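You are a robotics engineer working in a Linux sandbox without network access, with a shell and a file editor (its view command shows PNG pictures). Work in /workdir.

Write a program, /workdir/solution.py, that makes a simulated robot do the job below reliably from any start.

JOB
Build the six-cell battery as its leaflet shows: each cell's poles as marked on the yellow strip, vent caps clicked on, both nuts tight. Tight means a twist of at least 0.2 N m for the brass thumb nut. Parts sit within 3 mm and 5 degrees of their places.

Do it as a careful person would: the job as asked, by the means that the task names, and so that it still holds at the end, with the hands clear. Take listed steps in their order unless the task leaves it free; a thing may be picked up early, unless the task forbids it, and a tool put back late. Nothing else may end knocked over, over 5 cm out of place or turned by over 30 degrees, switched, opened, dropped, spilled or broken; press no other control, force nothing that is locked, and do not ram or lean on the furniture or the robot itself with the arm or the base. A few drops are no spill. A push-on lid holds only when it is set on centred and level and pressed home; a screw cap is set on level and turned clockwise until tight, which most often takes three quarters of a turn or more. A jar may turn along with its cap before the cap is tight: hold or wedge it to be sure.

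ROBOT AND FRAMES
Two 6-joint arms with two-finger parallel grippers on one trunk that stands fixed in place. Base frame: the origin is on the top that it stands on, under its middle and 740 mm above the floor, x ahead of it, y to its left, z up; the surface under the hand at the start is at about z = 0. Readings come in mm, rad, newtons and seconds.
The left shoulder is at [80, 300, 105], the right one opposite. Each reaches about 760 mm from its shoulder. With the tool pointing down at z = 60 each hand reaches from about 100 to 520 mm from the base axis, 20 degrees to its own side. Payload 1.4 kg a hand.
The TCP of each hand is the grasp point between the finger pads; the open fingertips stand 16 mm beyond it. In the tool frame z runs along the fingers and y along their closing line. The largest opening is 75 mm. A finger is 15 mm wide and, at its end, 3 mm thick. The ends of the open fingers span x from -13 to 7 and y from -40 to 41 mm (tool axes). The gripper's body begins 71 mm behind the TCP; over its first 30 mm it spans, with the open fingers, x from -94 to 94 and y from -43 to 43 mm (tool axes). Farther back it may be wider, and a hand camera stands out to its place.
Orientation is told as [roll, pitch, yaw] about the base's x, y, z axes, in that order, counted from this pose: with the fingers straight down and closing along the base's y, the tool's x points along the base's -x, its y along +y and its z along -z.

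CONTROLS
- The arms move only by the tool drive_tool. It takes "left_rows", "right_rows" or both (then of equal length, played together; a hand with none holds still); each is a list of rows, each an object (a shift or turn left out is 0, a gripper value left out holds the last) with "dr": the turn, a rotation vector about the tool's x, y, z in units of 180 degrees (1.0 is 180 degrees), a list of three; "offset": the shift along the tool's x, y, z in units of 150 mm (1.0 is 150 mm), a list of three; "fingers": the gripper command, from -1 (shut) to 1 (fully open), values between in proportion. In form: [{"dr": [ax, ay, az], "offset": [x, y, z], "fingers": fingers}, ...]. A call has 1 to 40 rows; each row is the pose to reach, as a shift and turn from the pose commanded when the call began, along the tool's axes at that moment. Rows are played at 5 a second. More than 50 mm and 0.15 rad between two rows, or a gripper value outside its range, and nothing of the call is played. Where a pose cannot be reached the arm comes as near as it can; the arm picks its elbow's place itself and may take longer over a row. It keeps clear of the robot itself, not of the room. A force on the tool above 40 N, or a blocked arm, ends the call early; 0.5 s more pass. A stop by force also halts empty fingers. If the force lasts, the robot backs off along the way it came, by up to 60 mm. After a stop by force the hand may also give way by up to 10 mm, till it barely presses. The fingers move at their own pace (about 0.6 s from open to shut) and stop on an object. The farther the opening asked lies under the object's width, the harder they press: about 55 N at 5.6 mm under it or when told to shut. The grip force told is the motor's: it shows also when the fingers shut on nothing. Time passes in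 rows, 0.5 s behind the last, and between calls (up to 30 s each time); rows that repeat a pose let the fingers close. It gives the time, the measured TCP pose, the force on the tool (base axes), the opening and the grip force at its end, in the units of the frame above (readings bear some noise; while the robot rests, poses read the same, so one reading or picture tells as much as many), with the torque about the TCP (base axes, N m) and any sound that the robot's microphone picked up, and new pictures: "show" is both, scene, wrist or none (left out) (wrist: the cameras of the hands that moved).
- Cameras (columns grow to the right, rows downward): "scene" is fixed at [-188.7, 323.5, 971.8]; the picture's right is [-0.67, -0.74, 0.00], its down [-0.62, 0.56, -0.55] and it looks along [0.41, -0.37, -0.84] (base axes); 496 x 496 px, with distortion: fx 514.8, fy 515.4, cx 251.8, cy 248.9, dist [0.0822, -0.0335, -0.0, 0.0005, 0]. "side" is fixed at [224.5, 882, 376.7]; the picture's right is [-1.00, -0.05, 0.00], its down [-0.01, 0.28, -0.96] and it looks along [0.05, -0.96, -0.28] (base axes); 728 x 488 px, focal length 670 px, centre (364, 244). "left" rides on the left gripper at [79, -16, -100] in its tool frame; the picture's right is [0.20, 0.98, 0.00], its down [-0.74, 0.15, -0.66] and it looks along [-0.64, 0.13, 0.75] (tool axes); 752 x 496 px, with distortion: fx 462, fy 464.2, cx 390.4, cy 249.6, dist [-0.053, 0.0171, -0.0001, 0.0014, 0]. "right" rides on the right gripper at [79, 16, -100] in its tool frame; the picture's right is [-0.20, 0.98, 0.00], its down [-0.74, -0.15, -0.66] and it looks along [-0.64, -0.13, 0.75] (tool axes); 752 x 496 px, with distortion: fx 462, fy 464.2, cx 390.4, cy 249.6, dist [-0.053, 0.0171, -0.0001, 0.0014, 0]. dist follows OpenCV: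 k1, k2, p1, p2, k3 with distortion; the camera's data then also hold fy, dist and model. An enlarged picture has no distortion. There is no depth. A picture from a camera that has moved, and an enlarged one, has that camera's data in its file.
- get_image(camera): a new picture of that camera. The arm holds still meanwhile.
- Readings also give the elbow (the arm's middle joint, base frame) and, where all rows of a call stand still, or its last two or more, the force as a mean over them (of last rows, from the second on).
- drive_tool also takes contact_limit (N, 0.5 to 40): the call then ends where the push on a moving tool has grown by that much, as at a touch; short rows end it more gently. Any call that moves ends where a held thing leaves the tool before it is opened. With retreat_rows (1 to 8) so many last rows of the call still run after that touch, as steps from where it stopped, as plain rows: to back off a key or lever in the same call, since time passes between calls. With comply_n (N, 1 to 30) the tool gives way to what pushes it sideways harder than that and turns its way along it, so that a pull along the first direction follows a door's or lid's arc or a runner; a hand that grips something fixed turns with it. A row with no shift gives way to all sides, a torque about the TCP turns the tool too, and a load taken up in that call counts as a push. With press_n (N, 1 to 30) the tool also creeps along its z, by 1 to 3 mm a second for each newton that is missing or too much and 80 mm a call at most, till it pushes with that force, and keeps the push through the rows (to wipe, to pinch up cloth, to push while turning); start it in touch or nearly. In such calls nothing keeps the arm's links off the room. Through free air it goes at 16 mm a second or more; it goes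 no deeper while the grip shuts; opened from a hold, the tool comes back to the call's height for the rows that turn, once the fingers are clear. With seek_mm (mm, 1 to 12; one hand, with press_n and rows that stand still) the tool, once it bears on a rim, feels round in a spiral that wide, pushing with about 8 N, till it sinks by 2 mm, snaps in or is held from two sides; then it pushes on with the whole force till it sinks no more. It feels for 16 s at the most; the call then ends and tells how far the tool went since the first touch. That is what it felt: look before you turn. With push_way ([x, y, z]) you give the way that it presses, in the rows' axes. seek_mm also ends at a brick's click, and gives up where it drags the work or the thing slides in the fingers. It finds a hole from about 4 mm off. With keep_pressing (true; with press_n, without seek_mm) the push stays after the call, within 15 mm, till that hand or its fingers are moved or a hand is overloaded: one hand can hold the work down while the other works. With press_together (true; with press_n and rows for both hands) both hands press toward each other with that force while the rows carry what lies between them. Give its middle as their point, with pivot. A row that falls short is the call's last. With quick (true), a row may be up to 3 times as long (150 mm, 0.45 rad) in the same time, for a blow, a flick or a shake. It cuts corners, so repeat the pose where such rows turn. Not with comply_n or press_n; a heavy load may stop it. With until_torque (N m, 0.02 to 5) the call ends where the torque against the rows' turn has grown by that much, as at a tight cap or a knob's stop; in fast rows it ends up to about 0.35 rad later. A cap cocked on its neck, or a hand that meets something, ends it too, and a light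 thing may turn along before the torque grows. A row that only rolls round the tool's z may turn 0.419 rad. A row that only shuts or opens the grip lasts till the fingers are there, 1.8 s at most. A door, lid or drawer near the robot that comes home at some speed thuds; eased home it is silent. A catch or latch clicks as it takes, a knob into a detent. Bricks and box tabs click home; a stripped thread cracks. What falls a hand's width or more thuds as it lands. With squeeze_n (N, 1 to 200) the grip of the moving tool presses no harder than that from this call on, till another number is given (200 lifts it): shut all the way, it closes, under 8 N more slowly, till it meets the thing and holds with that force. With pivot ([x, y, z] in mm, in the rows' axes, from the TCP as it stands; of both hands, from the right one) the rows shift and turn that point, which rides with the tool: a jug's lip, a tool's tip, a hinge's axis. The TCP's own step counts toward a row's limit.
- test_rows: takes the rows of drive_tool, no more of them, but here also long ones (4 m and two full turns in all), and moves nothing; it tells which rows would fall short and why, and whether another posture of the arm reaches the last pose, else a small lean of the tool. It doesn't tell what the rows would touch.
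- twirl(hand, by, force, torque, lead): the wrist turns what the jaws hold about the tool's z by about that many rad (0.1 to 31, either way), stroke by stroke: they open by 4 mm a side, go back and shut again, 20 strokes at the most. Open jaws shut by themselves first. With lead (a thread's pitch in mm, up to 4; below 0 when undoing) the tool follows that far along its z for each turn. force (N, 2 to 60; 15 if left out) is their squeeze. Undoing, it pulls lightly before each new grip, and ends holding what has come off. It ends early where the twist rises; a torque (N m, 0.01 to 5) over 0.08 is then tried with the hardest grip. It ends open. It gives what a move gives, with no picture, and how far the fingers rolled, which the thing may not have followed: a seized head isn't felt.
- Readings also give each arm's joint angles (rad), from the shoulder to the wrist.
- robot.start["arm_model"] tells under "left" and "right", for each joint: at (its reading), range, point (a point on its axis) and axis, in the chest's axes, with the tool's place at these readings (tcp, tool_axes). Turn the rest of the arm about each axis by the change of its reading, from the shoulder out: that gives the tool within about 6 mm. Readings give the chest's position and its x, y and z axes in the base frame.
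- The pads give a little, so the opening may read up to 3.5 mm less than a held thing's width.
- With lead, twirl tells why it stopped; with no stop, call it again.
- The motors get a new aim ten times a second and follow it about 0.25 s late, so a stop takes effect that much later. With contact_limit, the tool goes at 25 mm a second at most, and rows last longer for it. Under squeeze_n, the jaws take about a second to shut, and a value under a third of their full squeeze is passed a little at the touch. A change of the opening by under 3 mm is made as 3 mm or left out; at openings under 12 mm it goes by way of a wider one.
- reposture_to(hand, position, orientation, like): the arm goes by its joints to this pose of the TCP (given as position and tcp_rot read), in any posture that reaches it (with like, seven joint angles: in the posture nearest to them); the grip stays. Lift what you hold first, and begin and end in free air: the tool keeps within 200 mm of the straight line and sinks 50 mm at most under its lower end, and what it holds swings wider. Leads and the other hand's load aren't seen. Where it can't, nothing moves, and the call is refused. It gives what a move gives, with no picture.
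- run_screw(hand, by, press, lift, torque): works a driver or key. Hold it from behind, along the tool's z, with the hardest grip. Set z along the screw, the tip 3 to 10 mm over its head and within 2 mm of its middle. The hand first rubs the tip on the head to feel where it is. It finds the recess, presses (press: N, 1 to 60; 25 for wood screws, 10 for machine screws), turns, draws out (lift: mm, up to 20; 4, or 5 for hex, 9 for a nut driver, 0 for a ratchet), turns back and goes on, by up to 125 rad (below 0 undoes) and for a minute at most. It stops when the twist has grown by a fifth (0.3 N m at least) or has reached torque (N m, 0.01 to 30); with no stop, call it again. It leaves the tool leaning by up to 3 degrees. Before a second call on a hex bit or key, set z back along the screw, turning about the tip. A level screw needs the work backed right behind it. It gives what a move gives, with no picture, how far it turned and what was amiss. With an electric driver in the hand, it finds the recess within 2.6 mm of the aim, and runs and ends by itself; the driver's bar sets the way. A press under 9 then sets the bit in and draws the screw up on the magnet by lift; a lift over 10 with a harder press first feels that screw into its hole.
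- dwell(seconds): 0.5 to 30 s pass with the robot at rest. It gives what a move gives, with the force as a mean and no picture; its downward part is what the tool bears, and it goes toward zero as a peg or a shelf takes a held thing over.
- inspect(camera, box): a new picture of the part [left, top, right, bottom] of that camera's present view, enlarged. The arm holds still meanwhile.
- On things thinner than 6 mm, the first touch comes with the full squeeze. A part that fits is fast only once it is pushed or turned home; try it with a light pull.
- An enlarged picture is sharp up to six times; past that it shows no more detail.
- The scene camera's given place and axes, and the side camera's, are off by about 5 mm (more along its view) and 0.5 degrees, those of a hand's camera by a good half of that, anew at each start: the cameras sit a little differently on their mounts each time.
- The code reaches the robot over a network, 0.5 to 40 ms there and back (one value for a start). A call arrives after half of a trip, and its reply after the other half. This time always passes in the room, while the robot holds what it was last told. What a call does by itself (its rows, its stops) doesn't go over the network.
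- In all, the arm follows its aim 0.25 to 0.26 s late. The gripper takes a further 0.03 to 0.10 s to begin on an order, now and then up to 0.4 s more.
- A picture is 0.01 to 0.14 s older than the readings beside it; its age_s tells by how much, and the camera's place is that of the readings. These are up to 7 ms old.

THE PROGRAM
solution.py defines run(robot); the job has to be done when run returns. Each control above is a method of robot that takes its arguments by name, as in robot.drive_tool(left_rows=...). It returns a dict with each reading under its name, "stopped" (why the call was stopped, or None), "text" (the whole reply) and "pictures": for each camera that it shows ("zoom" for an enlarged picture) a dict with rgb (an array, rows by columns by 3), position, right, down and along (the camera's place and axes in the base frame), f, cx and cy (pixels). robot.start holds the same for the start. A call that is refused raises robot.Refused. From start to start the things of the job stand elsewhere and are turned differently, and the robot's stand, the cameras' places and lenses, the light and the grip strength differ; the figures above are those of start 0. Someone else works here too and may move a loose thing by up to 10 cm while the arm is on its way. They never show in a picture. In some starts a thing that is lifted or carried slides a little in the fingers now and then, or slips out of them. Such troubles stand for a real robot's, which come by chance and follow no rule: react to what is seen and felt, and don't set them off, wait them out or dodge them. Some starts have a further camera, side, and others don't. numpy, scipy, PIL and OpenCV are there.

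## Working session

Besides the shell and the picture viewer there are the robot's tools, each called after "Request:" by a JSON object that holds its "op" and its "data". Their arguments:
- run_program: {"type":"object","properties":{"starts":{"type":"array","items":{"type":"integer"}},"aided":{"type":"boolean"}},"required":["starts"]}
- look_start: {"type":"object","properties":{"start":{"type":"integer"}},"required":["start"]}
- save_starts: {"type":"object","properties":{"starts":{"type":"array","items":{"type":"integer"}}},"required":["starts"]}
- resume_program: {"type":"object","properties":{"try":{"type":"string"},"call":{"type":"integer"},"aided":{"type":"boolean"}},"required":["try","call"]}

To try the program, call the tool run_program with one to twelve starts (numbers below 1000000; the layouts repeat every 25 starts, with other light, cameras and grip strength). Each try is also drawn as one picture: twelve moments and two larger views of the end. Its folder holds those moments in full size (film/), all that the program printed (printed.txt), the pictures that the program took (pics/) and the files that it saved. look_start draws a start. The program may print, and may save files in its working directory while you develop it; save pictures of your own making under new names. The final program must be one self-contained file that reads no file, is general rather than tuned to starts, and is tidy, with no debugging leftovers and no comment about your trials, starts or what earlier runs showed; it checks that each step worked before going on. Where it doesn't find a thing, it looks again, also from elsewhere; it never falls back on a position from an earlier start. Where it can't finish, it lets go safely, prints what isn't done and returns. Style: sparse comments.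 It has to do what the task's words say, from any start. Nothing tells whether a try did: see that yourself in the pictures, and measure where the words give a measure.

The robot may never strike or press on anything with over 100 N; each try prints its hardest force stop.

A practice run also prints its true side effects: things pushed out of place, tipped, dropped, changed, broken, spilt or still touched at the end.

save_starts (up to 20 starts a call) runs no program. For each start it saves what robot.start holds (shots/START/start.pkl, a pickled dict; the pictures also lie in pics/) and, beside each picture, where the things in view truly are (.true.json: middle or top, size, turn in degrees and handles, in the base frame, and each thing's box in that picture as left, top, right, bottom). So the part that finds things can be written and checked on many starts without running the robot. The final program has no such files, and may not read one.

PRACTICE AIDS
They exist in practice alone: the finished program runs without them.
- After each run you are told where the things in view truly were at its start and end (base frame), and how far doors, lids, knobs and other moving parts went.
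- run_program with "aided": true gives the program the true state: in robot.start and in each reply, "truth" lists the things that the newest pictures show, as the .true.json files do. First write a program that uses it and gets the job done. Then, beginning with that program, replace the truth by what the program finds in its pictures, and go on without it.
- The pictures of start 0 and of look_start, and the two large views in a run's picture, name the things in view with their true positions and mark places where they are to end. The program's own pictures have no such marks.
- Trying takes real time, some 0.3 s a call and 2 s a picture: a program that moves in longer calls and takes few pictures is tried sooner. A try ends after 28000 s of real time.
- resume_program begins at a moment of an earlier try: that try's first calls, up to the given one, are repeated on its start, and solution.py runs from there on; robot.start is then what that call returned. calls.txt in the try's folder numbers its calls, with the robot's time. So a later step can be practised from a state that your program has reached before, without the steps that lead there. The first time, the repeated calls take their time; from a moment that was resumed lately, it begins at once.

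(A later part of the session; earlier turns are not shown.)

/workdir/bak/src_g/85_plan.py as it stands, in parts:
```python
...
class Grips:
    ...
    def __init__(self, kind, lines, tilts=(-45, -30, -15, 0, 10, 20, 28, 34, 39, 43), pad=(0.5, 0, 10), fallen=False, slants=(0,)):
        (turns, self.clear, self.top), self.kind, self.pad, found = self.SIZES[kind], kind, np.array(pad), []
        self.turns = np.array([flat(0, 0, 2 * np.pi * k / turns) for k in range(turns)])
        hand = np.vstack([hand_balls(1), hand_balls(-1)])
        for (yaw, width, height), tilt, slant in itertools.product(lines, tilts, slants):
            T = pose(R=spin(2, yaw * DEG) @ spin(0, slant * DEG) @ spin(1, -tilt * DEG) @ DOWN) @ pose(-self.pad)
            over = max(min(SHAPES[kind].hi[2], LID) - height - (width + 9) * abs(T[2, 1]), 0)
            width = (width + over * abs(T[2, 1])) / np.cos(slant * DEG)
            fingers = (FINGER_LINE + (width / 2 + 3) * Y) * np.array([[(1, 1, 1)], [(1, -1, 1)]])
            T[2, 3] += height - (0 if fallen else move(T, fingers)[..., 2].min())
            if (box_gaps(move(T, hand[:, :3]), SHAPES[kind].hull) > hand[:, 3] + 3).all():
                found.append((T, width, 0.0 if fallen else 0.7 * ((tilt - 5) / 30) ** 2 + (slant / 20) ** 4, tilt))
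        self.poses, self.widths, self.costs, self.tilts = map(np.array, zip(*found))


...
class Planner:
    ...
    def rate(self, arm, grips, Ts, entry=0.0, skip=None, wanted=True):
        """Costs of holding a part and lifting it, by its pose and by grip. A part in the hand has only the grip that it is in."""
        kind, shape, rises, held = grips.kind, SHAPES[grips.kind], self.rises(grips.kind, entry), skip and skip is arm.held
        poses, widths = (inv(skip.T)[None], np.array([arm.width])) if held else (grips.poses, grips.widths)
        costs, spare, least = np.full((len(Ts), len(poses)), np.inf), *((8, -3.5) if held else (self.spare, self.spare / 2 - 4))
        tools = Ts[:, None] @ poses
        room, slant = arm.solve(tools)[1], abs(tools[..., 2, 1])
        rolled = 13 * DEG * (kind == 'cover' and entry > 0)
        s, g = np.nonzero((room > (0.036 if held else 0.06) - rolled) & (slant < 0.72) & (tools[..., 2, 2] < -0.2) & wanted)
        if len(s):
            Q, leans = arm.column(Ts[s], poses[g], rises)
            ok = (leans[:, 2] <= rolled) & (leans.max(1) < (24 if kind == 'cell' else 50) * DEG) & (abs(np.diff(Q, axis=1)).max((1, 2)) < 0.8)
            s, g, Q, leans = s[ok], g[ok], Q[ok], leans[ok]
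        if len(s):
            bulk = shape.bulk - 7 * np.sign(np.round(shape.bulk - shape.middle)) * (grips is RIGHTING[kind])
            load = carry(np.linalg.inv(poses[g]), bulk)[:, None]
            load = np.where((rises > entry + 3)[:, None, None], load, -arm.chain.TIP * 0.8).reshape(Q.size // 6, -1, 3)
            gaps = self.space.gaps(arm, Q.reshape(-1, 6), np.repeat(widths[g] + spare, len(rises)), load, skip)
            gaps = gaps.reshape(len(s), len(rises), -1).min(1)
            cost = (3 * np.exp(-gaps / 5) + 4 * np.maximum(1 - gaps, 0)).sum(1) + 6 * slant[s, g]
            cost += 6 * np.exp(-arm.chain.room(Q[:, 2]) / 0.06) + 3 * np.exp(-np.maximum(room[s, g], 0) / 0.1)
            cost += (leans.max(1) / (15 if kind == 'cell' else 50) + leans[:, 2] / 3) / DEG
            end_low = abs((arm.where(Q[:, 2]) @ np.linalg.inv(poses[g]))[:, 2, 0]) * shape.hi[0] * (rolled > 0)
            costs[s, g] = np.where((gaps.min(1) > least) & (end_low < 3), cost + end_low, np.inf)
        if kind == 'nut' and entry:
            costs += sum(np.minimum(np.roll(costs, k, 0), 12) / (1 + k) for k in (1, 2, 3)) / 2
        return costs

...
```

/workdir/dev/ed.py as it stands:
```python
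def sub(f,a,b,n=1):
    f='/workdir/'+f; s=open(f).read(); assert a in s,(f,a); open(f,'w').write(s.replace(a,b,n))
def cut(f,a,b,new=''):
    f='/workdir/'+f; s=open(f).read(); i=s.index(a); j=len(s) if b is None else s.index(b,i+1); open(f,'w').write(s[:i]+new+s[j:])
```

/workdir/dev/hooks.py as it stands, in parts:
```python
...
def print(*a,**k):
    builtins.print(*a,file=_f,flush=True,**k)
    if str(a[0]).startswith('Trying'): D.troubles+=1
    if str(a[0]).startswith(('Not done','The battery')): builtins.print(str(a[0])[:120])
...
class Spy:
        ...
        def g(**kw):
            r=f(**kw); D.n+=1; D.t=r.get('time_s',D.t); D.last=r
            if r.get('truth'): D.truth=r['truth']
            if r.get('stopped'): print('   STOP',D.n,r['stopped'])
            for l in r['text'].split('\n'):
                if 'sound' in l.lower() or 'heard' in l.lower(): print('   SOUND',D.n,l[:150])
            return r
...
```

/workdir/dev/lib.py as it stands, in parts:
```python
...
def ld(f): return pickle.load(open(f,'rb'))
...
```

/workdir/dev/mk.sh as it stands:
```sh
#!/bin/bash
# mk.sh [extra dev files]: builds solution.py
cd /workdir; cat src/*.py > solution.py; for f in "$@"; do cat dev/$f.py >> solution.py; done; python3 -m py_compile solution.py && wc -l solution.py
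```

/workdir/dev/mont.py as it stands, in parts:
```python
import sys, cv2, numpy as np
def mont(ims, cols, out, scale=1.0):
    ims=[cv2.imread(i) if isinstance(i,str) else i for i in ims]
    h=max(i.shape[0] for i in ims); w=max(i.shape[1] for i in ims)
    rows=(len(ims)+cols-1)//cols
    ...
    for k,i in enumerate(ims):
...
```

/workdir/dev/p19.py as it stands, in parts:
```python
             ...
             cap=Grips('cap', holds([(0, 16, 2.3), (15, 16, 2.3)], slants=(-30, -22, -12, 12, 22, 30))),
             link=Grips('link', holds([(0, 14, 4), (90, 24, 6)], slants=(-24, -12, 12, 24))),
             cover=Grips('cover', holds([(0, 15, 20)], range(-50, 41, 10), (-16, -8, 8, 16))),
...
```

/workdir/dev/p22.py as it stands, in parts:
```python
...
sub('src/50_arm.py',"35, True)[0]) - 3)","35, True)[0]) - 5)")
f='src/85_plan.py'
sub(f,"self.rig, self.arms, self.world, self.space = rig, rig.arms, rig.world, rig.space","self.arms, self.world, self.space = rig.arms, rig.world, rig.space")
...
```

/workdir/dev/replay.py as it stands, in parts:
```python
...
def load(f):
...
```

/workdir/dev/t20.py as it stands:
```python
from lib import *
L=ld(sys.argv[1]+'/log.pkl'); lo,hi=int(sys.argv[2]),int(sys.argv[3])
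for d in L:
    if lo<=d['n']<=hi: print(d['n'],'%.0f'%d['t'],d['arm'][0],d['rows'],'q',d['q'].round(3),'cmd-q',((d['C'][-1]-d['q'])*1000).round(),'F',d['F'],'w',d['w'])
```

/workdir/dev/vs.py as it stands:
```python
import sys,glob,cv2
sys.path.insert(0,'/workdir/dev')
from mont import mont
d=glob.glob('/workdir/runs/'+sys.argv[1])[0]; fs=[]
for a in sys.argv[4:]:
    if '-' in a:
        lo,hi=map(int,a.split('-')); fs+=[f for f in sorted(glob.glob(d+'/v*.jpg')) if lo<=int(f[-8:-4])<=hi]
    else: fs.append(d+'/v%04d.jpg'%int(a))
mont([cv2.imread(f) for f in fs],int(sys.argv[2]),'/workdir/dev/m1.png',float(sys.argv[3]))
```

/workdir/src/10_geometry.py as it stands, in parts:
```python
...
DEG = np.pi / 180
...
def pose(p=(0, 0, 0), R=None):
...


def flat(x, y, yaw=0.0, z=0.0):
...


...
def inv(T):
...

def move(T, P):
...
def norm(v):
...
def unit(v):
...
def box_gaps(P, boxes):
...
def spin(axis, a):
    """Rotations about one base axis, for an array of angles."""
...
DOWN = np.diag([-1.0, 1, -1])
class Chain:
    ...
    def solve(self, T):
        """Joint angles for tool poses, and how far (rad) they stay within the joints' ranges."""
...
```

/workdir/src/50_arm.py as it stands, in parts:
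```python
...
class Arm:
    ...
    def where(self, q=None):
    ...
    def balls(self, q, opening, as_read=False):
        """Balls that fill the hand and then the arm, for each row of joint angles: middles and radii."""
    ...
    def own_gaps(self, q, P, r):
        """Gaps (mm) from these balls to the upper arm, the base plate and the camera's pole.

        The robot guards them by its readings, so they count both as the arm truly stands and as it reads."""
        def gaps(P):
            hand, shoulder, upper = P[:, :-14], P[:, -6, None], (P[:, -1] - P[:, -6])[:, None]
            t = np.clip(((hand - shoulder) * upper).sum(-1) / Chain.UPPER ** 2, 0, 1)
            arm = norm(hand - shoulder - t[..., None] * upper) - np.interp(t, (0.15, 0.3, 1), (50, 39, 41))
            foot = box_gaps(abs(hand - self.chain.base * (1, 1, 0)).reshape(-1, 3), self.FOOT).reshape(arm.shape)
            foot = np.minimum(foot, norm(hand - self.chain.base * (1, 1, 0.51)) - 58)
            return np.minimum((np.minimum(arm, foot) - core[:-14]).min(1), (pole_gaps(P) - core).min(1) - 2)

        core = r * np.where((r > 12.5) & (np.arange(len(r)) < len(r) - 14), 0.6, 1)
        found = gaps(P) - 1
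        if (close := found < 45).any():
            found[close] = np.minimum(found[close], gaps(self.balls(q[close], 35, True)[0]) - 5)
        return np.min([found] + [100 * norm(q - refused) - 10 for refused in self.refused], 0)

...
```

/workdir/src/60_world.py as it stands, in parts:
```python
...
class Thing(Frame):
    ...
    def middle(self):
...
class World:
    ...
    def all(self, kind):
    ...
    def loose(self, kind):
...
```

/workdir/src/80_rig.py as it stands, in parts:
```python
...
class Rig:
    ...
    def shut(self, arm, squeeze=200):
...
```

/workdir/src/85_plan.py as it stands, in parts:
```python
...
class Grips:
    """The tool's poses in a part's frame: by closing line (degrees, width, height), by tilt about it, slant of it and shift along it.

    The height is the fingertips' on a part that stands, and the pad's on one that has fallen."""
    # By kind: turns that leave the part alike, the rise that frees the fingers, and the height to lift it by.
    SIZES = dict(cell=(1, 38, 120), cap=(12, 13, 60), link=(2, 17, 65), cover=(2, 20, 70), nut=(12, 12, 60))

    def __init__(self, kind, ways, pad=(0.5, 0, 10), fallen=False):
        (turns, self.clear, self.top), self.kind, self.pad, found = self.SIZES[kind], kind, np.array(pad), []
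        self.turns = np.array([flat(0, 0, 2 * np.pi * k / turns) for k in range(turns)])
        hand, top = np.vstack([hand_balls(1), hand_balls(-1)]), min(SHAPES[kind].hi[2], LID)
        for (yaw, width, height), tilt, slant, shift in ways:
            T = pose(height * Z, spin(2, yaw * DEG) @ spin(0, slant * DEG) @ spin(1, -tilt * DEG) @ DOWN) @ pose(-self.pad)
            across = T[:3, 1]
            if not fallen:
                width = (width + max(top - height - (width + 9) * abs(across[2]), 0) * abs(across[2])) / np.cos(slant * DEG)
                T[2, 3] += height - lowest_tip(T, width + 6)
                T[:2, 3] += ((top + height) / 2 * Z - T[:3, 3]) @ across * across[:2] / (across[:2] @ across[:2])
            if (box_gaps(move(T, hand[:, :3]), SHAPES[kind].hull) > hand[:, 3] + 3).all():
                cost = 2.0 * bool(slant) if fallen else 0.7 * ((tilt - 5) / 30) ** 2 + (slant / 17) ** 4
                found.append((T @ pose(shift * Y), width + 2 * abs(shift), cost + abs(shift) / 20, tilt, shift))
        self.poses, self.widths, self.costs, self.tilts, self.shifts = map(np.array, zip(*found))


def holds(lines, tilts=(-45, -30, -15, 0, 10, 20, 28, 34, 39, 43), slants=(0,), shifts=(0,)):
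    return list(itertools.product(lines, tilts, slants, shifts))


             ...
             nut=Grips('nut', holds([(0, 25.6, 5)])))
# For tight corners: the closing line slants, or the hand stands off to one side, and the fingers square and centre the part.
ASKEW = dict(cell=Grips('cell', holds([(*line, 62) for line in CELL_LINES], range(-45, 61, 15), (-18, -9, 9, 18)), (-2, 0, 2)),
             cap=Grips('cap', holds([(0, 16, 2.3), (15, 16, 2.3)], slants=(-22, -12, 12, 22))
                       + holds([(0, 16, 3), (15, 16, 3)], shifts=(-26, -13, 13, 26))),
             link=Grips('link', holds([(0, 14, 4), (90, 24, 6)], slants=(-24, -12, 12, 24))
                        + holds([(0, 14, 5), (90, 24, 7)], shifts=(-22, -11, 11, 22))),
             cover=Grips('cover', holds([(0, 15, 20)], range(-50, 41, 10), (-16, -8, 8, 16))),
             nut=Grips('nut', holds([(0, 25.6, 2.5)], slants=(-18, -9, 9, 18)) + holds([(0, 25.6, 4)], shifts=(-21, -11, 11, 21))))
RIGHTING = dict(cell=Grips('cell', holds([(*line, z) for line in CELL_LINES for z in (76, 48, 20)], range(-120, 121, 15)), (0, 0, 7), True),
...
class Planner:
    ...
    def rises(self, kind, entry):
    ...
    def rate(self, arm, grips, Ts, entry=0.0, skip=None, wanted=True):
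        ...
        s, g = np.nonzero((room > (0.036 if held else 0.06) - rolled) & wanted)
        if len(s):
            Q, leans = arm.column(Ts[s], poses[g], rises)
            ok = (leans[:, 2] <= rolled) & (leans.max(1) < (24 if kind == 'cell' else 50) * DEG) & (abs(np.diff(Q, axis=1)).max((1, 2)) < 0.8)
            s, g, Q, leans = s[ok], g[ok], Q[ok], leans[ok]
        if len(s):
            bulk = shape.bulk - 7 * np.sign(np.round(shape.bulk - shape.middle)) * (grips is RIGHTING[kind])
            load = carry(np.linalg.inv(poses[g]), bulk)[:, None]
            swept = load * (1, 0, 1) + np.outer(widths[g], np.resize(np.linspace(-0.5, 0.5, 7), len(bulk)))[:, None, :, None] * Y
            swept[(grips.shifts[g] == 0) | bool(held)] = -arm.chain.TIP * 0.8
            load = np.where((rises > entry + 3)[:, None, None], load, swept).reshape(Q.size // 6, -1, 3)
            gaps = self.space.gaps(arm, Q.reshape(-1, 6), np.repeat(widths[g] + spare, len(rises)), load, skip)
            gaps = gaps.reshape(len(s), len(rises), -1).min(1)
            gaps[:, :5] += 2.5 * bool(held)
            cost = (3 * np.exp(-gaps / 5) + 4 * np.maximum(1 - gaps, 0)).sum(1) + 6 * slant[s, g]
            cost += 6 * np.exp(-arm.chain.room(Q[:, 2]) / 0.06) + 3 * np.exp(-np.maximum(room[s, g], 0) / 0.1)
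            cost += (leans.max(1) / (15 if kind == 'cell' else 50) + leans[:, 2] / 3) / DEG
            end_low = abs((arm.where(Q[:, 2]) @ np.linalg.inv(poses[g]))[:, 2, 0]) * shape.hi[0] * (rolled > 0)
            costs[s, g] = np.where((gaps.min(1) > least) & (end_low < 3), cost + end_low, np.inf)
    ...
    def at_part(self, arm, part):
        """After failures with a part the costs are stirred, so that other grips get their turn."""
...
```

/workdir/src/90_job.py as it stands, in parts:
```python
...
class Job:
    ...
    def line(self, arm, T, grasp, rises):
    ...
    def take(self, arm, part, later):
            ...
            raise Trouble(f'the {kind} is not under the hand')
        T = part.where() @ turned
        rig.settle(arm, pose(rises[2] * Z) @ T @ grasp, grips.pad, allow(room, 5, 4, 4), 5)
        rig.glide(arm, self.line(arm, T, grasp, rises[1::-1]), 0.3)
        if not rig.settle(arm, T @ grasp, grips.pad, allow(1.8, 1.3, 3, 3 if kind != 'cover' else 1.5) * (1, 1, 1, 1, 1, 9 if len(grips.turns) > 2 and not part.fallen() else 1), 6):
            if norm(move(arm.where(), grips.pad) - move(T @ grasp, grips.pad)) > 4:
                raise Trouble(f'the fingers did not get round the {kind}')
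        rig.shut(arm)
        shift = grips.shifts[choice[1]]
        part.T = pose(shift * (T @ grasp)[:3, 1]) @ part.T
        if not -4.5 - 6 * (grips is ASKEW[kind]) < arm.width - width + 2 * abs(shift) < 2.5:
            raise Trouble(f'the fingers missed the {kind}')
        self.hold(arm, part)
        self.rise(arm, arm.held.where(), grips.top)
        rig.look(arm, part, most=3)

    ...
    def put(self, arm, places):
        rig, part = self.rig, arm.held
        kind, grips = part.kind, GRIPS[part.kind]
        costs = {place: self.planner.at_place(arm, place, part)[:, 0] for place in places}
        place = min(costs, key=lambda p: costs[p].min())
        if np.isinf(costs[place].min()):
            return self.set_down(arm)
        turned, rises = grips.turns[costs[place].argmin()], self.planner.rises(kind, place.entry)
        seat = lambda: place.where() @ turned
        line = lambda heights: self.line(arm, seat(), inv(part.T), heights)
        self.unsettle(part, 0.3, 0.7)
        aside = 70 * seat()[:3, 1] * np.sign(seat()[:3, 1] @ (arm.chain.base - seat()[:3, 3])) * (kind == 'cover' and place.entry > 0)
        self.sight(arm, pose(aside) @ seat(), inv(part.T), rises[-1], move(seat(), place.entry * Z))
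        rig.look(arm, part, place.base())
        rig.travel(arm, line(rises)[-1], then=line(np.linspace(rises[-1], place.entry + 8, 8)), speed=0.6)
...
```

```bash
cd /workdir && export OMP_NUM_THREADS=1 && grep -n "own_gaps" src/*.py | cut -c1-160 && cat > dev/t73.py <<'E'
from replay import *
job=load('runs/041_start162/job0392.pkl'); arm=job.rig.arms[1]; part=job.world.loose('cap')[0]; print(part.where()[:3,3])
def comps(S,w,asread=True):
    P,r=arm.balls(S,w,asread); hand,shoulder,upper=P[:,:-14],P[:,-6,None],(P[:,-1]-P[:,-6])[:,None]
    t=np.clip(((hand-shoulder)*upper).sum(-1)/264**2,0,1); core=r*np.where((r>12.5)&(np.arange(len(r))<len(r)-14),.6,1)
    a=norm(hand-shoulder-t[...,None]*upper)-np.interp(t,(.15,.3,1),(50,39,41))-core[:-14]
    f=box_gaps(abs(hand-arm.chain.base*(1,1,0)).reshape(-1,3),arm.FOOT).reshape(a.shape)-core[:-14]
    s=norm(hand-arm.chain.base*(1,1,.51))-58-core[:-14]
    return np.array([x.min(1) for x in (a,f,s)]).T
S3,OK3=ld('dev/self3.pkl')
for nm,S in (('S3',S3),('OK3',OK3)):
    G=comps(S,24)
    for k in range(3):
        m=G.argmin(1)==k
        if m.any(): print(nm,k,m.sum(),np.percentile(G[m,k],[0,5,25,50,75,95,100]))
for pad in ((.5,0,10),(-2.5,0,12.5)):
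  for sl in (0,12,22,30,36):
    grips=Grips('cap',holds([(0,16,2.3 if sl else 3.5)],(-48,-45,-38,-30,-15,0,10,20,28,34,39,43),{sl,-sl}),pad)
    Ts=(part.where()@np.array([flat(0,0,a*DEG) for a in range(0,360,10)]))[:,None]@grips.poses
    Q,room=arm.solve(Ts); s,g=np.nonzero(room>.05); Q=Q[s,g]
    G=comps(Q,grips.widths[g]+6); o=np.argsort(-G.min(1))
    for i in o[:3]: print(pad,sl,grips.tilts[g[i]],G[i],Q[i],'w %.1f'%grips.widths[g[i]],'table %.1f'%job.space.gaps(arm,Q[i],22)[0,1])
E
PYTHONPATH=$PYTHONPATH:dev python3 dev/t73.py; grep -n "cap" src/20_shapes.py | cut -c1-220
```

```text
src/50_arm.py:86:    def own_gaps(self, q, P, r):
src/50_arm.py:106:        gaps = self.own_gaps(C, *self.balls(C, self.width))
src/70_space.py:24:        found = [arm.own_gaps(Q, P, r)]
src/90_job.py:65:        gaps = arm.own_gaps(Q, *arm.balls(Q, arm.width))
[ -10.42 -290.8     0.02]
S3 0 54 [-6.29 -3.78 -0.04  4.42  5.76  6.93 10.33]
S3 1 1 [8.8 8.8 8.8 8.8 8.8 8.8 8.8]
S3 2 104 [-3.38 -2.76 -0.13  0.95  2.41  3.96  8.7 ]
OK3 0 3 [-3.37 -3.12 -2.15 -0.94  2.31  4.9   5.55]
OK3 2 57 [-6.61 -5.17 -2.31 -0.61  0.77  4.    7.07]
(0.5, 0, 10) 0 -48 [0.35 7.85 0.24] [ 2.67  0.38  2.34  1.28  0.12 -0.03] w 16.0 table -9.3
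(0.5, 0, 10) 0 -48 [ 2.28  7.59 -0.48] [ 2.54  0.37  2.36  1.27  0.16 -0.06] w 16.0 table -9.3
(0.5, 0, 10) 0 -45 [-0.5   7.28 -0.35] [ 2.55  0.31  2.38  1.25  0.16 -0.07] w 16.0 table -4.0
(0.5, 0, 10) 12 -30 [-0.99  5.95 -0.75] [ 2.95  0.06  2.45  1.21 -0.03 -0.25] w 18.1 table 7.6
(0.5, 0, 10) 12 -38 [ 5.93  6.77 -1.14] [ 2.92  0.22  2.39  1.25 -0.01 -0.23] w 18.1 table 5.0
(0.5, 0, 10) 12 -45 [12.7   7.62 -1.23] [ 2.89  0.35  2.34  1.28  0.   -0.21] w 18.1 table -8.2
(0.5, 0, 10) 22 -48 [ 1.96 10.29  2.14] [2.77 0.42 2.31 1.33 0.19 0.43] w 18.9 table -17.0
(0.5, 0, 10) 22 -45 [ 4.18 11.98  0.24] [2.88 0.38 2.32 1.31 0.16 0.46] w 18.9 table -12.3
(0.5, 0, 10) 22 -48 [ 7.17 12.07 -0.24] [2.89 0.43 2.3  1.33 0.15 0.46] w 18.9 table -17.0
(0.5, 0, 10) 30 -48 [5.9  9.12 3.  ] [2.58 0.45 2.31 1.34 0.26 0.55] w 19.0 table -19.8
(0.5, 0, 10) 30 -38 [ 1.86 10.96  1.99] [2.64 0.3  2.36 1.3  0.26 0.59] w 19.0 table -3.9
(0.5, 0, 10) 30 -45 [1.77 9.42 3.84] [2.57 0.4  2.33 1.32 0.28 0.55] w 19.0 table -15.8
(0.5, 0, 10) 36 -38 [2.94 9.92 3.21] [2.46 0.33 2.37 1.31 0.33 0.67] w 19.8 table -7.1
(0.5, 0, 10) 36 -48 [6.33 7.7  2.82] [2.41 0.46 2.32 1.35 0.33 0.63] w 19.8 table -21.7
(0.5, 0, 10) 36 -45 [10.89  9.59  2.69] [2.52 0.43 2.32 1.35 0.3  0.66] w 19.8 table -18.2
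(-2.5, 0, 12.5) 0 -48 [0.27 7.73 0.12] [ 2.67  0.38  2.34  1.28  0.12 -0.03] w 16.0 table -9.3
(-2.5, 0, 12.5) 0 -48 [ 2.19  7.48 -0.58] [ 2.54  0.37  2.36  1.27  0.16 -0.06] w 16.0 table -9.3
(-2.5, 0, 12.5) 0 -45 [-0.7   7.03 -0.59] [ 2.55  0.31  2.38  1.25  0.16 -0.07] w 16.0 table -4.0
(-2.5, 0, 12.5) 12 -45 [12.5   7.29 -1.53] [ 2.89  0.35  2.34  1.28  0.   -0.21] w 18.1 table -8.2
(-2.5, 0, 12.5) 12 -48 [15.45  7.92 -1.57] [ 2.88  0.4   2.32  1.3   0.01 -0.21] w 18.1 table -13.5
(-2.5, 0, 12.5) 12 -38 [ 5.54  6.01 -1.84] [ 2.92  0.21  2.39  1.25 -0.01 -0.23] w 18.1 table 5.0
(-2.5, 0, 12.5) 22 -48 [ 1.88 10.15  2.01] [2.77 0.42 2.31 1.33 0.19 0.43] w 18.9 table -17.0
(-2.5, 0, 12.5) 22 -45 [ 3.96 11.63 -0.08] [2.88 0.38 2.32 1.31 0.16 0.46] w 18.9 table -12.3
(-2.5, 0, 12.5) 22 -48 [ 7.09 11.92 -0.38] [2.89 0.43 2.3  1.33 0.15 0.46] w 18.9 table -17.0
(-2.5, 0, 12.5) 30 -48 [5.8  8.98 2.88] [2.58 0.44 2.31 1.34 0.26 0.55] w 19.0 table -19.8
(-2.5, 0, 12.5) 30 -45 [1.54 9.1  3.55] [2.57 0.4  2.33 1.32 0.28 0.55] w 19.0 table -15.8
(-2.5, 0, 12.5) 30 -38 [ 1.44 10.16  1.27] [2.64 0.3  2.36 1.3  0.26 0.59] w 19.0 table -3.9
(-2.5, 0, 12.5) 36 -48 [6.24 7.58 2.71] [2.41 0.46 2.32 1.35 0.33 0.63] w 19.8 table -21.7
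(-2.5, 0, 12.5) 36 -38 [2.55 9.17 2.53] [2.46 0.33 2.37 1.31 0.33 0.67] w 19.8 table -7.1
(-2.5, 0, 12.5) 36 -45 [10.69  9.27  2.39] [2.52 0.43 2.32 1.35 0.3  0.66] w 19.8 table -18.2
182:def cap_shape():
225:SHAPES = dict(carrier=carrier_shape(), cell=cell_shape(), cap=cap_shape(), link=link_shape(),
```

```bash
cd /workdir && cp -r src bak/src_h && cat dev/ed.py && cat > dev/p23.py <<'E'
from ed import *
f='src/50_arm.py'
sub(f,"def own_gaps(self, q, P, r):","def own_gaps(self, q, opening, balls=None):")
sub(f,'''        """Gaps (mm) from these balls to the upper arm, the base plate and the camera's pole.''','''        """Gaps (mm) to the upper arm, the base plate and the camera's pole, by row of joint angles.''')
sub(f,"        core = r * np.where((r > 12.5) & (np.arange(len(r)) < len(r) - 14), 0.6, 1)\n","        P, r = balls or self.balls(q, opening)\n        core = r * np.where((r > 12.5) & (np.arange(len(r)) < len(r) - 14), 0.6, 1)\n")
sub(f,"gaps(self.balls(q[close], 35, True)[0]) - 5)","gaps(self.balls(q[close], (opening + 0 * found)[close], True)[0]) - 4)")
sub(f,"self.own_gaps(C, *self.balls(C, self.width))","self.own_gaps(C, self.width)")
sub('src/70_space.py',"arm.own_gaps(Q, P, r)","arm.own_gaps(Q, opening, (P, r))")
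f='src/90_job.py'
sub(f,"arm.own_gaps(Q, *arm.balls(Q, arm.width))","arm.own_gaps(Q, arm.width)")
sub(f,"""        shift = grips.shifts[choice[1]]
        part.T = pose(shift * (T @ grasp)[:3, 1]) @ part.T
""","")
sub(f,"arm.width - width + 2 * abs(shift) < 2.5","arm.width - width < 2.5")
f='src/85_plan.py'
sub(f,"slant of it and shift along it.","slant of it and how far short of the part's middle.")
sub(f,"tilt, slant, shift in ways","tilt, slant, short in ways")
sub(f,"""            if (box_gaps(move(T, hand[:, :3])""","""                T[:3, 3] += short * unit(np.cross(Z, across)) * np.sign(np.cross(Z, across) @ T[:3, 0])
            if (box_gaps(move(T, hand[:, :3])""")
sub(f,"found.append((T @ pose(shift * Y), width + 2 * abs(shift), cost + abs(shift) / 20, tilt, shift))","found.append((T, width, cost + short / 2, tilt))")
sub(f,"self.poses, self.widths, self.costs, self.tilts, self.shifts =","self.poses, self.widths, self.costs, self.tilts =")
sub(f,"slants=(0,), shifts=(0,)):\n    return list(itertools.product(lines, tilts, slants, shifts))","slants=(0,), short=0):\n    return list(itertools.product(lines, tilts, slants, [short]))")
sub(f,"# For tight corners: the closing line slants, or the hand stands off to one side, and the fingers square and centre the part.","# For tight corners: the closing line slants, and the fingers square the part as they shut.")
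sub(f,"+ holds([(0, 16, 3), (15, 16, 3)], shifts=(-26, -13, 13, 26))),","+ holds([(yaw, 16, 2.3) for yaw in (0, 10, 20)], (-46, -42, -36), (-22, -12, 0, 12, 22), 4.5)),")
sub(f,"""slants=(-24, -12, 12, 24))
                        + holds([(0, 14, 5), (90, 24, 7)], shifts=(-22, -11, 11, 22))),""","slants=(-24, -12, 12, 24))),")
sub(f," + holds([(0, 25.6, 4)], shifts=(-21, -11, 11, 21))))","))")
cut(f,"            swept = load * (1, 0, 1)","            load = np.where((rises > entry + 3)","")
sub(f,"load, swept).reshape","load, -arm.chain.TIP * 0.8).reshape")
E
cd dev && python3 p23.py && cd .. && git diff --no-index --stat bak/src_h src | tail -1; sed -n '/def rate/,/return costs/p' src/85_plan.py | sed -n 14,24p; sed -n 182,192p src/20_shapes.py
```

```text
def sub(f,a,b,n=1):
    f='/workdir/'+f; s=open(f).read(); assert a in s,(f,a); open(f,'w').write(s.replace(a,b,n))
def cut(f,a,b,new=''):
    f='/workdir/'+f; s=open(f).read(); i=s.index(a); j=len(s) if b is None else s.index(b,i+1); open(f,'w').write(s[:i]+new+s[j:])
            s, g, Q, leans = s[ok], g[ok], Q[ok], leans[ok]
        if len(s):
            bulk = shape.bulk - 7 * np.sign(np.round(shape.bulk - shape.middle)) * (grips is RIGHTING[kind])
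            load = carry(np.linalg.inv(poses[g]), bulk)[:, None]
            load = np.where((rises > entry + 3)[:, None, None], load, -arm.chain.TIP * 0.8).reshape(Q.size // 6, -1, 3)
            gaps = self.space.gaps(arm, Q.reshape(-1, 6), np.repeat(widths[g] + spare, len(rises)), load, skip)
            gaps = gaps.reshape(len(s), len(rises), -1).min(1)
            gaps[:, :5] += 2.5 * bool(held)
            cost = (3 * np.exp(-gaps / 5) + 4 * np.maximum(1 - gaps, 0)).sum(1) + 6 * slant[s, g]
            cost += 6 * np.exp(-arm.chain.room(Q[:, 2]) / 0.06) + 3 * np.exp(-np.maximum(room[s, g], 0) / 0.1)
            cost += (leans.max(1) / (15 if kind == 'cell' else 50) + leans[:, 2] / 3) / DEG
def cap_shape():
    s = Shape(1.2)
    s.rod(0, 0, 5, 14.5, 7.9, YELLOW)
    s.rod(0, 0, 0, 15.7, 7.5, YELLOW, False)
    s.rim((0, 0, 16.1), 7.9, Z, YELLOW, 1.6)
    s.rim((0, 0, 0), 7.5, -Z, YELLOW)
    s.disc((0, 0, 16.1), 0.9, Z, DARK, YELLOW)
    s.disc((0, 0, 0), 4.7, -Z, YELLOW, YELLOW, hole=True)
    return s.done((0, 0, 9))

bash: git: command not found
```

```bash
cd /workdir && export OMP_NUM_THREADS=1 && cat > dev/p24.py <<'E'
from ed import *
f='src/85_plan.py'
sub(f,"""                T[:3, 3] += short * unit(np.cross(Z, across)) * np.sign(np.cross(Z, across) @ T[:3, 0])
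""","")
sub(f,"T = pose(height * Z, spin(2, yaw * DEG) @ spin(0, slant * DEG) @ spin(1, -tilt * DEG) @ DOWN) @ pose(-self.pad)",
 "T = flat(0, 0, yaw * DEG) @ pose((short, 0, height), spin(0, slant * DEG) @ spin(1, -tilt * DEG) @ DOWN) @ pose(-self.pad)")
E
cd dev && python3 p24.py && cd .. && cat > dev/t74.py <<'E'
from replay import *
job=load(sys.argv[1]); P=job.planner; W=job.world; arm=job.rig.arms[1]; arm.refused=[]
p=np.array(sys.argv[2:4],float); part=min(W.all('cap'),key=lambda t:norm(t.where()[:2,3]-p)); part.failures=0
for spare,askew in ((8,False),(4,False),(6,True),(1,False),(1,True)):
    P.spare,P.askew=spare,askew; grips=P.grips(part); c=P.at_part(arm,part); print(spare,askew,np.isfinite(c).sum())
    for i in np.argsort(c.ravel())[:4]:
        s,g=np.unravel_index(i,c.shape)
        if np.isinf(c[s,g]): break
        G=grips.poses[g]; Q=job.line(arm,part.where()@grips.turns[s],G,P.rises('cap',0)); gp=job.space.gaps(arm,Q,grips.widths[g]+spare,None,part)
        print('  cost %.1f tilt %d slant %.0f'%(c[s,g],grips.tilts[g],np.degrees(np.arcsin(G[2,1]))),move(G,grips.pad),'own',gp[:,0].round(1),'table %.1f'%gp[:,1].min(),Q[0])
E
PYTHONPATH=$PYTHONPATH:dev python3 dev/t74.py runs/041_start162/job0392.pkl -10 -291; ls /tmp/sv*; PYTHONPATH=$PYTHONPATH:dev python3 dev/t74.py /tmp/sv139.pkl 130 -338
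```

```text
8 False 0
4 False 0
6 True 0
1 False 0
1 True 9
  cost 18.9 tilt -36 slant -12 [ 4.5   0.78 12.68] own [-0.8  1.2  4.9 21.5 33.2 40. ] table 8.0 [ 2.92  0.19  2.38  1.24 -0.02 -0.23]
  cost 22.8 tilt -36 slant -12 [ 3.96  2.27 12.68] own [-2.  -0.7  2.3 18.6 40.  40. ] table 8.0 [ 2.8   0.19  2.39  1.24  0.02 -0.27]
  cost 26.0 tilt -36 slant 22 [ 4.5  -2.2  14.44] own [-1.   1.8  6.2 17.  25.2 31.1] table 4.0 [2.95 0.24 2.36 1.28 0.15 0.52]
  cost 26.8 tilt -36 slant -12 [ 4.3   1.55 12.68] own [-2.8 -2.5 -0.5 15.2 32.5 40. ] table 8.0 [ 2.68  0.18  2.4   1.24  0.05 -0.31]
/tmp/sv117.pkl
/tmp/sv137.pkl
/tmp/sv138.pkl
/tmp/sv139.pkl
8 False 0
4 False 0
6 True 14
  cost 7.7 tilt -15 slant -22 [-0.49  1.82 13.67] own [ 3.4  4.5  6.3 18.3 36.5 40. ] table 6.9 [-0.37 -0.12  2.51  1.09 -0.21 -0.49]
  cost 7.7 tilt -15 slant -22 [ 0.    1.89 13.67] own [ 3.4  5.8  9.3 23.3 39.7 40. ] table 6.9 [-0.53 -0.11  2.5   1.11 -0.17 -0.58]
  cost 7.7 tilt -30 slant -22 [-0.56  2.08 14.32] own [ 7.  11.2 15.5 30.8 40.  40. ] table 7.1 [-0.5   0.14  2.41  1.14 -0.14 -0.41]
  cost 8.1 tilt -30 slant 22 [ 0.56 -2.08 14.32] own [12.3 12.8 13.3 23.2 34.6 40. ] table 7.1 [-0.3   0.13  2.42  1.15  0.04  0.71]
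1 False 0
1 True 24
  cost 7.3 tilt -15 slant -22 [ 0.    1.89 13.67] own [ 4.4  6.7 10.2 24.2 40.  40. ] table 7.9 [-0.53 -0.11  2.5   1.11 -0.17 -0.58]
  cost 7.4 tilt -30 slant -22 [-0.56  2.08 14.32] own [ 8.7 12.9 17.1 32.5 40.  40. ] table 8.0 [-0.5   0.14  2.41  1.14 -0.14 -0.41]
  cost 7.6 tilt -15 slant -22 [-0.49  1.82 13.67] own [ 3.4  4.5  6.3 18.3 36.5 40. ] table 7.9 [-0.37 -0.12  2.51  1.09 -0.21 -0.49]
  cost 7.9 tilt -30 slant 22 [ 0.56 -2.08 14.32] own [13.8 14.3 14.8 24.9 36.4 40. ] table 8.0 [-0.3   0.13  2.42  1.15  0.04  0.71]
```

```bash
cd /workdir && export OMP_NUM_THREADS=1 && cat > dev/p25.py <<'E'
from ed import *
f='src/85_plan.py'
sub(f,"(-46, -42, -36), (-22, -12, 0, 12, 22), 4.5))","(-42, -38, -33), (-15, -8, 0, 8, 15, 22), 7))")
f='src/90_job.py'
sub(f,"        if np.isinf(costs[place].min()):\n","        by_rim = kind == 'cap' and place.holder and norm(move(inv(part.T), grips.pad)[:2]) > 5\n        if np.isinf(costs[place].min()) or by_rim:\n")
E
cd dev && python3 p25.py && cd .. && PYTHONPATH=$PYTHONPATH:dev python3 dev/t74.py runs/041_start162/job0392.pkl -10 -291; dev/mk.sh hooks r_res
```

```text
8 False 0
4 False 0
6 True 3
  cost 13.0 tilt -38 slant -8 [ 6.44  2.78 11.93] own [ 0.3  1.7  4.7 20.7 34.7 40. ] table 5.7 [ 2.75  0.22  2.37  1.24  0.05 -0.19]
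  cost 17.6 tilt -33 slant -8 [ 6.44  2.77 11.85] own [-0.9  1.7  4.5 20.2 33.9 40. ] table 7.5 [ 2.77  0.13  2.41  1.22  0.04 -0.21]
  cost 17.8 tilt -38 slant -15 [ 7.    1.14 13.26] own [ 0.1  2.7  6.8 23.9 40.  40. ] table 3.9 [ 2.94  0.25  2.35  1.26 -0.04 -0.28]
1 False 0
1 True 24
  cost 9.7 tilt -38 slant -8 [ 6.44  2.78 11.93] own [ 1.   2.4  5.3 21.3 34.7 40. ] table 6.1 [ 2.75  0.22  2.37  1.24  0.05 -0.19]
  cost 13.2 tilt -33 slant -8 [ 6.82  1.61 11.85] own [ 0.1  0.3  2.1 17.3 40.  40. ] table 7.9 [ 2.65  0.12  2.42  1.21  0.07 -0.25]
  cost 14.1 tilt -38 slant -8 [ 6.82  1.62 11.93] own [ 0.   0.4  2.3 17.8 40.  40. ] table 6.1 [ 2.63  0.21  2.39  1.24  0.08 -0.23]
  cost 15.7 tilt -38 slant -15 [ 7.    1.14 13.26] own [ 0.6  3.1  7.1 24.1 40.  40. ] table 3.9 [ 2.94  0.25  2.35  1.26 -0.04 -0.28]
2652 solution.py
```

Request:
{"op": "resume_program", "data": {"try": "037_start162", "call": 385}}

```text
start 162: the program ran to its end; ended at 795 s after 68 calls; force stops 0; side effects: none; picture: runs/042_start162/film.png
truly, at the start (base frame, mm): blue cell carrier middle [284.0, -33.0, 72.0], turned -92.0 degrees; wet cell middle [196.0, 225.0, 53.0], turned 67.0 degrees; wet cell middle [231.0, 322.0, 53.0], turned 85.0 degrees; wet cell middle [182.0, 1.0, 53.0], turned -10.0 degrees; wet cell middle [355.0, 392.0, 53.0], turned 165.0 degrees; wet cell middle [442.0, 200.0, 53.0], turned 2.0 degrees; wet cell middle [267.0, 252.0, 53.0], turned -179.0 degrees; cell link middle [279.0, -306.0, 12.0], turned -145.0 degrees; cell link middle [214.0, -79.0, 12.0], turned -86.0 degrees; cell link middle [63.0, -142.0, 12.0], turned 85.0 degrees; cell link middle [196.0, -387.0, 12.0], turned -140.0 degrees; cell link middle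 [122.0, -101.0, 12.0], turned -81.0 degrees; clear cover middle [424.0, -22.0, 20.0], turned -87.0 degrees; vent cap middle [204.0, -189.0, 8.0], turned -55.0 degrees; vent cap middle [160.0, -145.0, 8.0], turned -13.0 degrees; vent cap middle [-10.0, -291.0, 8.0], turned 13.0 degrees
truly, at the end (base frame, mm): blue cell carrier middle [284.0, -33.0, 72.0], turned -92.0 degrees; wet cell middle [280.0, -138.0, 61.0], turned 88.0 degrees; wet cell middle [283.0, -54.0, 61.0], turned 88.0 degrees; wet cell middle [281.0, -96.0, 61.0], turned -92.0 degrees; wet cell middle [286.0, 30.0, 61.0], turned 88.0 degrees; wet cell middle [287.0, 72.0, 61.0], turned -92.0 degrees; wet cell middle [285.0, -12.0, 61.0], turned -92.0 degrees; cell link middle [279.0, -306.0, 12.0], turned -145.0 degrees; cell link middle [214.0, -79.0, 12.0], turned -86.0 degrees; cell link middle [63.0, -142.0, 12.0], turned 85.0 degrees; cell link middle [196.0, -387.0, 12.0], turned -140.0 degrees; cell link middle [122.0, -101.0, 12.0], turned -81.0 degrees; clear cover middle [424.0, -22.0, 20.0], turned -87.0 degrees; vent cap middle [287.0, 72.0, 106.0], turned -116.0 degrees; vent cap middle [286.0, 30.0, 106.0], turned 19.0 degrees; vent cap middle [170.0, -162.0, 8.0], turned -40.0 degrees
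SystemError('too long')
```

```bash
cd /workdir && cut -c1-220 runs/042_start162/log.txt | head -70
```

```text
ADVANCE 385 t=636 cpu=3 done 11 things 22
  choose 385-385 1.3s none
  choose 385-385 0.7s none
  choose 385-385 5.4s cost 9.5 right cap at [ -11. -292.] -> ['vent cap 3']
   look 387 W lin=72 cap=82 nut!13
   look 389 W lin=67 cap=76 nut!12
   look 391 W lin=75 cap=79
   settle 391 1 [ 9.5 -6.  -0.3 -0.2  0.2  1.9] -> [-0.3 -0.2 -1.2  0.2  1.5 -0. ] True
   settle 393 6 [-2.5  0.8 -3.4  0.1  0.7  0.2] -> [-2.2 -2.8 -4.6 -0.9  1.6 -2.4] False
Trying again: the fingers did not get round the cap
RECOVER 399 670.2 [('right', array([ -22., -284.,   24.]), 23.1)]
   look 401 W lin=81
ADVANCE 401 t=673 cpu=19 done 11 things 22
  choose 401-401 0.7s none
  choose 401-401 0.7s none
  choose 401-401 5.7s cost 13.3 right cap at [ -11. -291.] -> ['vent cap 3']
   look 403 W lin=75 cap=82 nut!10
   look 405 W lin=72 cap=82
   settle 405 2 [ 8.  -5.4  2.1  0.   0.3  1.9] -> [-0.1  0.   0.7  0.6  0.8 -0.6] True
   settle 408 6 [-1.7  1.2 -2.6  0.3  0.6 -0.1] -> [-1.5  0.6 -4.9  0.8  1.6 -0.2] False
Trying again: the fingers did not get round the cap
RECOVER 414 699.3 [('right', array([ -21., -285.,   24.]), 23.4)]
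   look 416 W lin=81 cap=89
ADVANCE 416 t=702 cpu=32 done 11 things 22
  choose 416-416 0.7s none
  choose 416-416 0.7s none
  choose 416-416 5.4s cost 17.6 right cap at [ -10. -290.] -> ['vent cap 3']
   look 418 W lin=78 cap=84 lin=63 nut!9
   look 420 W lin=70 cap=79
   settle 420 1 [ 9.9 -5.7  2.3 -0.2 -0.1  0.3] -> [-0.2 -0.6 -0.1 -0.2 -0.4 -0.6] True
   settle 422 6 [ 0.4 -0.3 -1.8  0.1  0.2 -0.3] -> [ 0.4 -0.8 -3.1  0.2  0.7 -0.6] False
  hold 429-429 0.0s w 14.1 q [ 2.78  0.23  2.36  1.26  0.03 -0.17]
   look 431 W lin=81 cap=80
  take 416-431 6.3s w 14.1 in hand [-0.86  0.1  24.48] [ 0.64 -0.   -0.77]
   look 435 W car=59 cel!88 lin=86 lin=73 cap=79 lin=49
   STOP 436 stopped in row 6 (right hand): the held thing left the tool; the commanded pose is now the measured one
Trying again: the right arm was stopped: stopped in row 6 (right hand): the held thing left the tool; the commanded pose is now the measured one
RECOVER 436 754.8 [('right', array([ 173., -192.,   30.]), 0.0)]
   forget cap [ 167.33 -178.06   11.99]
   found cap [ 101. -160.] z 8 up [-1. -0.  0.] 0.94 call 440
   look 440 W car=64 cel=85 cel!0 lin=85 lin=70 lin=74 cap=93
   look 442 W car=77 cel=72 cel=70 cov=96 lin=77 lin=83 lin=68 lin=91 cap=62 cap=64 lin!27
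   look 444 W car=72 cov=94 cel=79 cel=88 cel=89 cel=77 cel=83 cel=83 lin=80 lin=69
ADVANCE 444 t=767 cpu=60 done 11 things 22
  choose 444-444 6.6s cost -1.2 right cap at [ 104. -153.] -> [('a free spot', 168.0, -172.0, 90)]
   look 446 W car=71 lin=54 lin=75 cel!0 cap=82 cap=66
   forget cap [ 104.77 -153.86    7.9 ]
   look 448 W lin=45 lin=68 cap!3
Trying again: the cap is not under the hand
RECOVER 448 781.9 [('right', array([ 102., -158.,   38.]), 36.9)]
   look 450 W car=72 lin=61 cel!0 lin=73 lin=80 cap=60
   found cap [ 169. -162.] z 8 up [-1.  0.  0.] 0.90 call 453
   look 453 W car=73 cel=73 lin=84 lin=85 lin=80 lin=79 cap=76 lin!16 cap=90 nut!35
Traceback (most recent call last):
  File "solution.py", line 2616, in play
    try: job.build()
         ~~~~~~~~~^^
  File "solution.py", line 2479, in build
    self.insist(self.advance, 9)
    ~~~~~~~~~~~^^^^^^^^^^^^^^^^^
  File "solution.py", line 2464, in insist
    return step()
  File "solution.py", line 2541, in <lambda>
    old=getattr(cls,name); setattr(cls,name,lambda s,*a,**k:f(old,s,*a,**k))
                                                            ~^^^^^^^^^^^^^^
  File "solution.py", line 2599, in _
    if D.n>D.most or D.troubles>D.patience: raise SystemError('too long')
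                                            ^^^^^^^^^^^^^^^^^^^^^^^^^^^^^
SystemError: too long
```

```bash
cd /workdir && export OMP_NUM_THREADS=1 && python3 dev/t20.py runs/042_start162 390 450 | cut -c1-200; python3 dev/vs.py 042_start162 3 0.6 420-453
```

```text
390 662 r 6 q [ 2.82  0.22  2.29  1.33  0.01 -0.16] cmd-q [ -7.  15.   9. -18.  -7.  10.] F [-0.3 -0.6  0.9] w 23.7
392 663 r 2 q [ 2.86  0.2   2.33  1.33  0.01 -0.16] cmd-q [  4. -18.  13. -10.  -3.   6.] F [-0.8  1.6  0.1] w 23.7
393 665 r 4 q [ 2.86  0.23  2.37  1.26  0.02 -0.16] cmd-q [  6.  17.  11. -33.   7.  -0.] F [-0.3  2.4  4.4] w 23.4
394 666 r 2 q [ 2.86  0.23  2.37  1.26  0.02 -0.16] cmd-q [  3.  16.   4. -38.   5.   1.] F [1.2 0.5 5.7] w 23.4
395 666 r 2 q [ 2.86  0.23  2.36  1.26  0.02 -0.16] cmd-q [ 12.  18.   1. -43.   2.   2.] F [3.  1.3 5.4] w 23.4
396 667 r 2 q [ 2.86  0.23  2.36  1.26  0.01 -0.16] cmd-q [ 10.  20.  -1. -40.   4.   2.] F [1.6 2.  5.9] w 23.4
397 668 r 2 q [ 2.87  0.23  2.36  1.27  0.01 -0.16] cmd-q [ 15.  19.   1. -45.   7.  15.] F [2.9 2.4 7. ] w 23.4
398 669 r 2 q [ 2.88  0.23  2.36  1.27 -0.01 -0.16] cmd-q [ 14.  27.   1. -42.  25.  22.] F [2.8 4.2 7.3] w 23.1
399 670 r 2 q [ 2.88  0.24  2.35  1.27 -0.01 -0.16] cmd-q [  9.  34.   0. -41.  32.  24.] F [2.2 3.6 8.7] w 23.1
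400 673 r 13 q [ 2.9   0.01  2.06  1.47 -0.01 -0.16] cmd-q [ -1. -20.  14. -13.   9.  -0.] F [-3.   1.9 -0.6] w 23.7
402 686 r 8 q [ 2.88  0.12  2.12  1.5   0.14 -0.3 ] cmd-q [ -6.   9.  10.  13.  13. -11.] F [0.2 0.2 0.1] w 39.6
404 690 r 7 q [ 2.73  0.21  2.31  1.32  0.04 -0.18] cmd-q [ -7.  12.   3. -13.  -8.  10.] F [-0.8 -0.9  1.3] w 23.7
406 691 r 2 q [ 2.75  0.17  2.34  1.32  0.04 -0.17] cmd-q [ 10. -14.  13. -10.  -4.   3.] F [-2.   1.1  0.6] w 23.7
407 692 r 2 q [ 2.77  0.19  2.34  1.32  0.04 -0.17] cmd-q [  7.  15.   2.  -4.  -1. -12.] F [0.  0.5 0.9] w 23.7
408 694 r 4 q [ 2.77  0.22  2.37  1.26  0.04 -0.18] cmd-q [  4.  17.  10. -30.   1.  -9.] F [0.2 0.6 6.8] w 23.4
409 695 r 2 q [ 2.76  0.23  2.37  1.26  0.04 -0.18] cmd-q [ -7.  17.   4. -37.   2.  -5.] F [ 1.5 -0.5  5.4] w 23.4
410 696 r 2 q [ 2.76  0.23  2.37  1.26  0.04 -0.18] cmd-q [  5.  22.   1. -44.   1.  -4.] F [2.7 0.9 7.1] w 23.4
411 696 r 2 q [ 2.77  0.23  2.37  1.26  0.04 -0.18] cmd-q [  1.  24.  -2. -42.   2.  -2.] F [3.  0.6 7.1] w 23.4
412 698 r 2 q [ 2.76  0.23  2.36  1.27  0.04 -0.18] cmd-q [  2.  24.  -1. -48.   1.  -2.] F [1.9 0.5 7.6] w 23.4
413 698 r 2 q [ 2.77  0.23  2.36  1.27  0.04 -0.18] cmd-q [  6.  30.  -2. -47.   1.  -0.] F [1.3 1.9 7.1] w 23.4
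414 699 r 2 q [ 2.77  0.24  2.36  1.27  0.04 -0.18] cmd-q [  5.  27.   1. -51.   2.   7.] F [2.1 0.7 8.1] w 23.4
415 702 r 13 q [ 2.79  0.01  2.07  1.46  0.06 -0.2 ] cmd-q [ -1. -20.  15.  -9.  11.   3.] F [-1.8  0.9  0.4] w 23.7
417 714 r 7 q [ 2.89  0.11  2.12  1.47  0.12 -0.28] cmd-q [ 3.  7.  9. 16. 12. -7.] F [0.2 0.9 0.4] w 39.6
419 719 r 6 q [ 2.75  0.21  2.3   1.32  0.03 -0.17] cmd-q [ -7.  14.   5. -17.  -9.  11.] F [-1.2 -0.4  0.7] w 23.7
421 720 r 2 q [ 2.77  0.17  2.35  1.32  0.03 -0.17] cmd-q [  6.  -7.   5. -12.  -4.   4.] F [-1.2  1.1 -0.4] w 23.7
422 721 r 4 q [ 2.77  0.23  2.36  1.25  0.04 -0.17] cmd-q [  2.  17.  13. -32.  12.  -9.] F [-0.6  1.6  5.4] w 23.4
423 722 r 2 q [ 2.77  0.23  2.36  1.25  0.04 -0.17] cmd-q [  8.  31.   3. -31.   7.  -5.] F [0.7 1.9 6.7] w 23.4
424 723 r 2 q [ 2.77  0.23  2.36  1.26  0.04 -0.17] cmd-q [  9.  25.   6. -44.   5.  -2.] F [2.1 2.2 6.3] w 23.4
425 724 r 2 q [ 2.77  0.22  2.37  1.25  0.04 -0.17] cmd-q [ 10.  -6.  13. -36.   4.  -3.] F [-1.7  2.8  1.9] w 23.4
426 725 r 2 q [ 2.77  0.23  2.36  1.26  0.04 -0.17] cmd-q [ 13.  26.  11. -45.   3.   0.] F [1.2 0.6 7.9] w 23.4
427 726 r 2 q [ 2.77  0.23  2.36  1.26  0.03 -0.17] cmd-q [ 13.  16.  21. -50.   4.   0.] F [-1.7  4.9  9.7] w 23.1
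428 727 r 2 q [ 2.77  0.23  2.36  1.26  0.03 -0.17] cmd-q [ 15.  12.  23. -50.   3.   0.] F [-1.5  4.9  9.4] w 23.4
429 728 r 2 q [ 2.78  0.23  2.37  1.26  0.03 -0.17] cmd-q [  7.  12.  16. -50.   6.  -3.] F [-0.9  3.2  7. ] w 14.1
430 731 r 10 q [ 2.8   0.14  2.02  1.45  0.05 -0.19] cmd-q [ 10. -20. -10.  10.  10.  -8.] F [-0.7  0.6 -0.6] w 14.1
434 753 r 47 q [-0.15 -0.15  2.46  1.25  0.63 -0.92] cmd-q [-1.  8.  7. -8. 16. -3.] F [-0.5 -0.4  1.2] w 14.1
436 755 r 7 q [-0.12  0.01  2.55  1.02  0.62 -0.89] cmd-q [ -3.  22.  16. -31. -15.  11.] F [-0.6 -0.2  1.3] w 0.0
437 756 r 1 q [-0.12  0.01  2.55  1.02  0.62 -0.89] cmd-q [ 1. -5. -2.  4. -0. -2.] F [-0.7  0.4  0.4] w 0.0
438 757 r 2 q [-0.12  0.01  2.55  1.02  0.62 -0.89] cmd-q [ 0. -2. -3.  4.  1.  0.] F [ 1.1 -0.5 -1.1] w 39.9
439 759 r 8 q [-0.12 -0.18  2.38  1.36  0.62 -0.89] cmd-q [ -2. -10. -21.  23.  -2.   3.] F [-0.4  0.  -1.9] w 39.9
441 763 r 12 q [-0.01 -0.28  1.9   1.38  0.44 -1.67] cmd-q [ 10.   6. -19.   1. -10. -15.] F [-1.8 -0.4 -2.9] w 39.9
443 767 r 12 q [ 0.7  -0.23  1.84  1.3   0.28 -1.49] cmd-q [  7.  10. -21.  -8.  -9.   6.] F [-1.5 -2.  -1.9] w 39.9
445 780 r 22 q [ 1.17 -0.02  2.11  1.38  0.06 -0.04] cmd-q [ 3.  5.  9. -3. -8.  6.] F [ 0.1 -0.5  0.9] w 36.9
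447 782 r 6 q [ 1.16  0.03  2.23  1.18  0.07 -0.04] cmd-q [ -3.  12.  12. -14.  -5. -10.] F [-1.   0.2  1.6] w 36.9
449 784 r 8 q [ 1.16 -0.05  2.02  1.48  0.06 -0.04] cmd-q [ -7. -16. -15.  10.  -8.   2.] F [-0.8  0.8 -1.3] w 36.9
```

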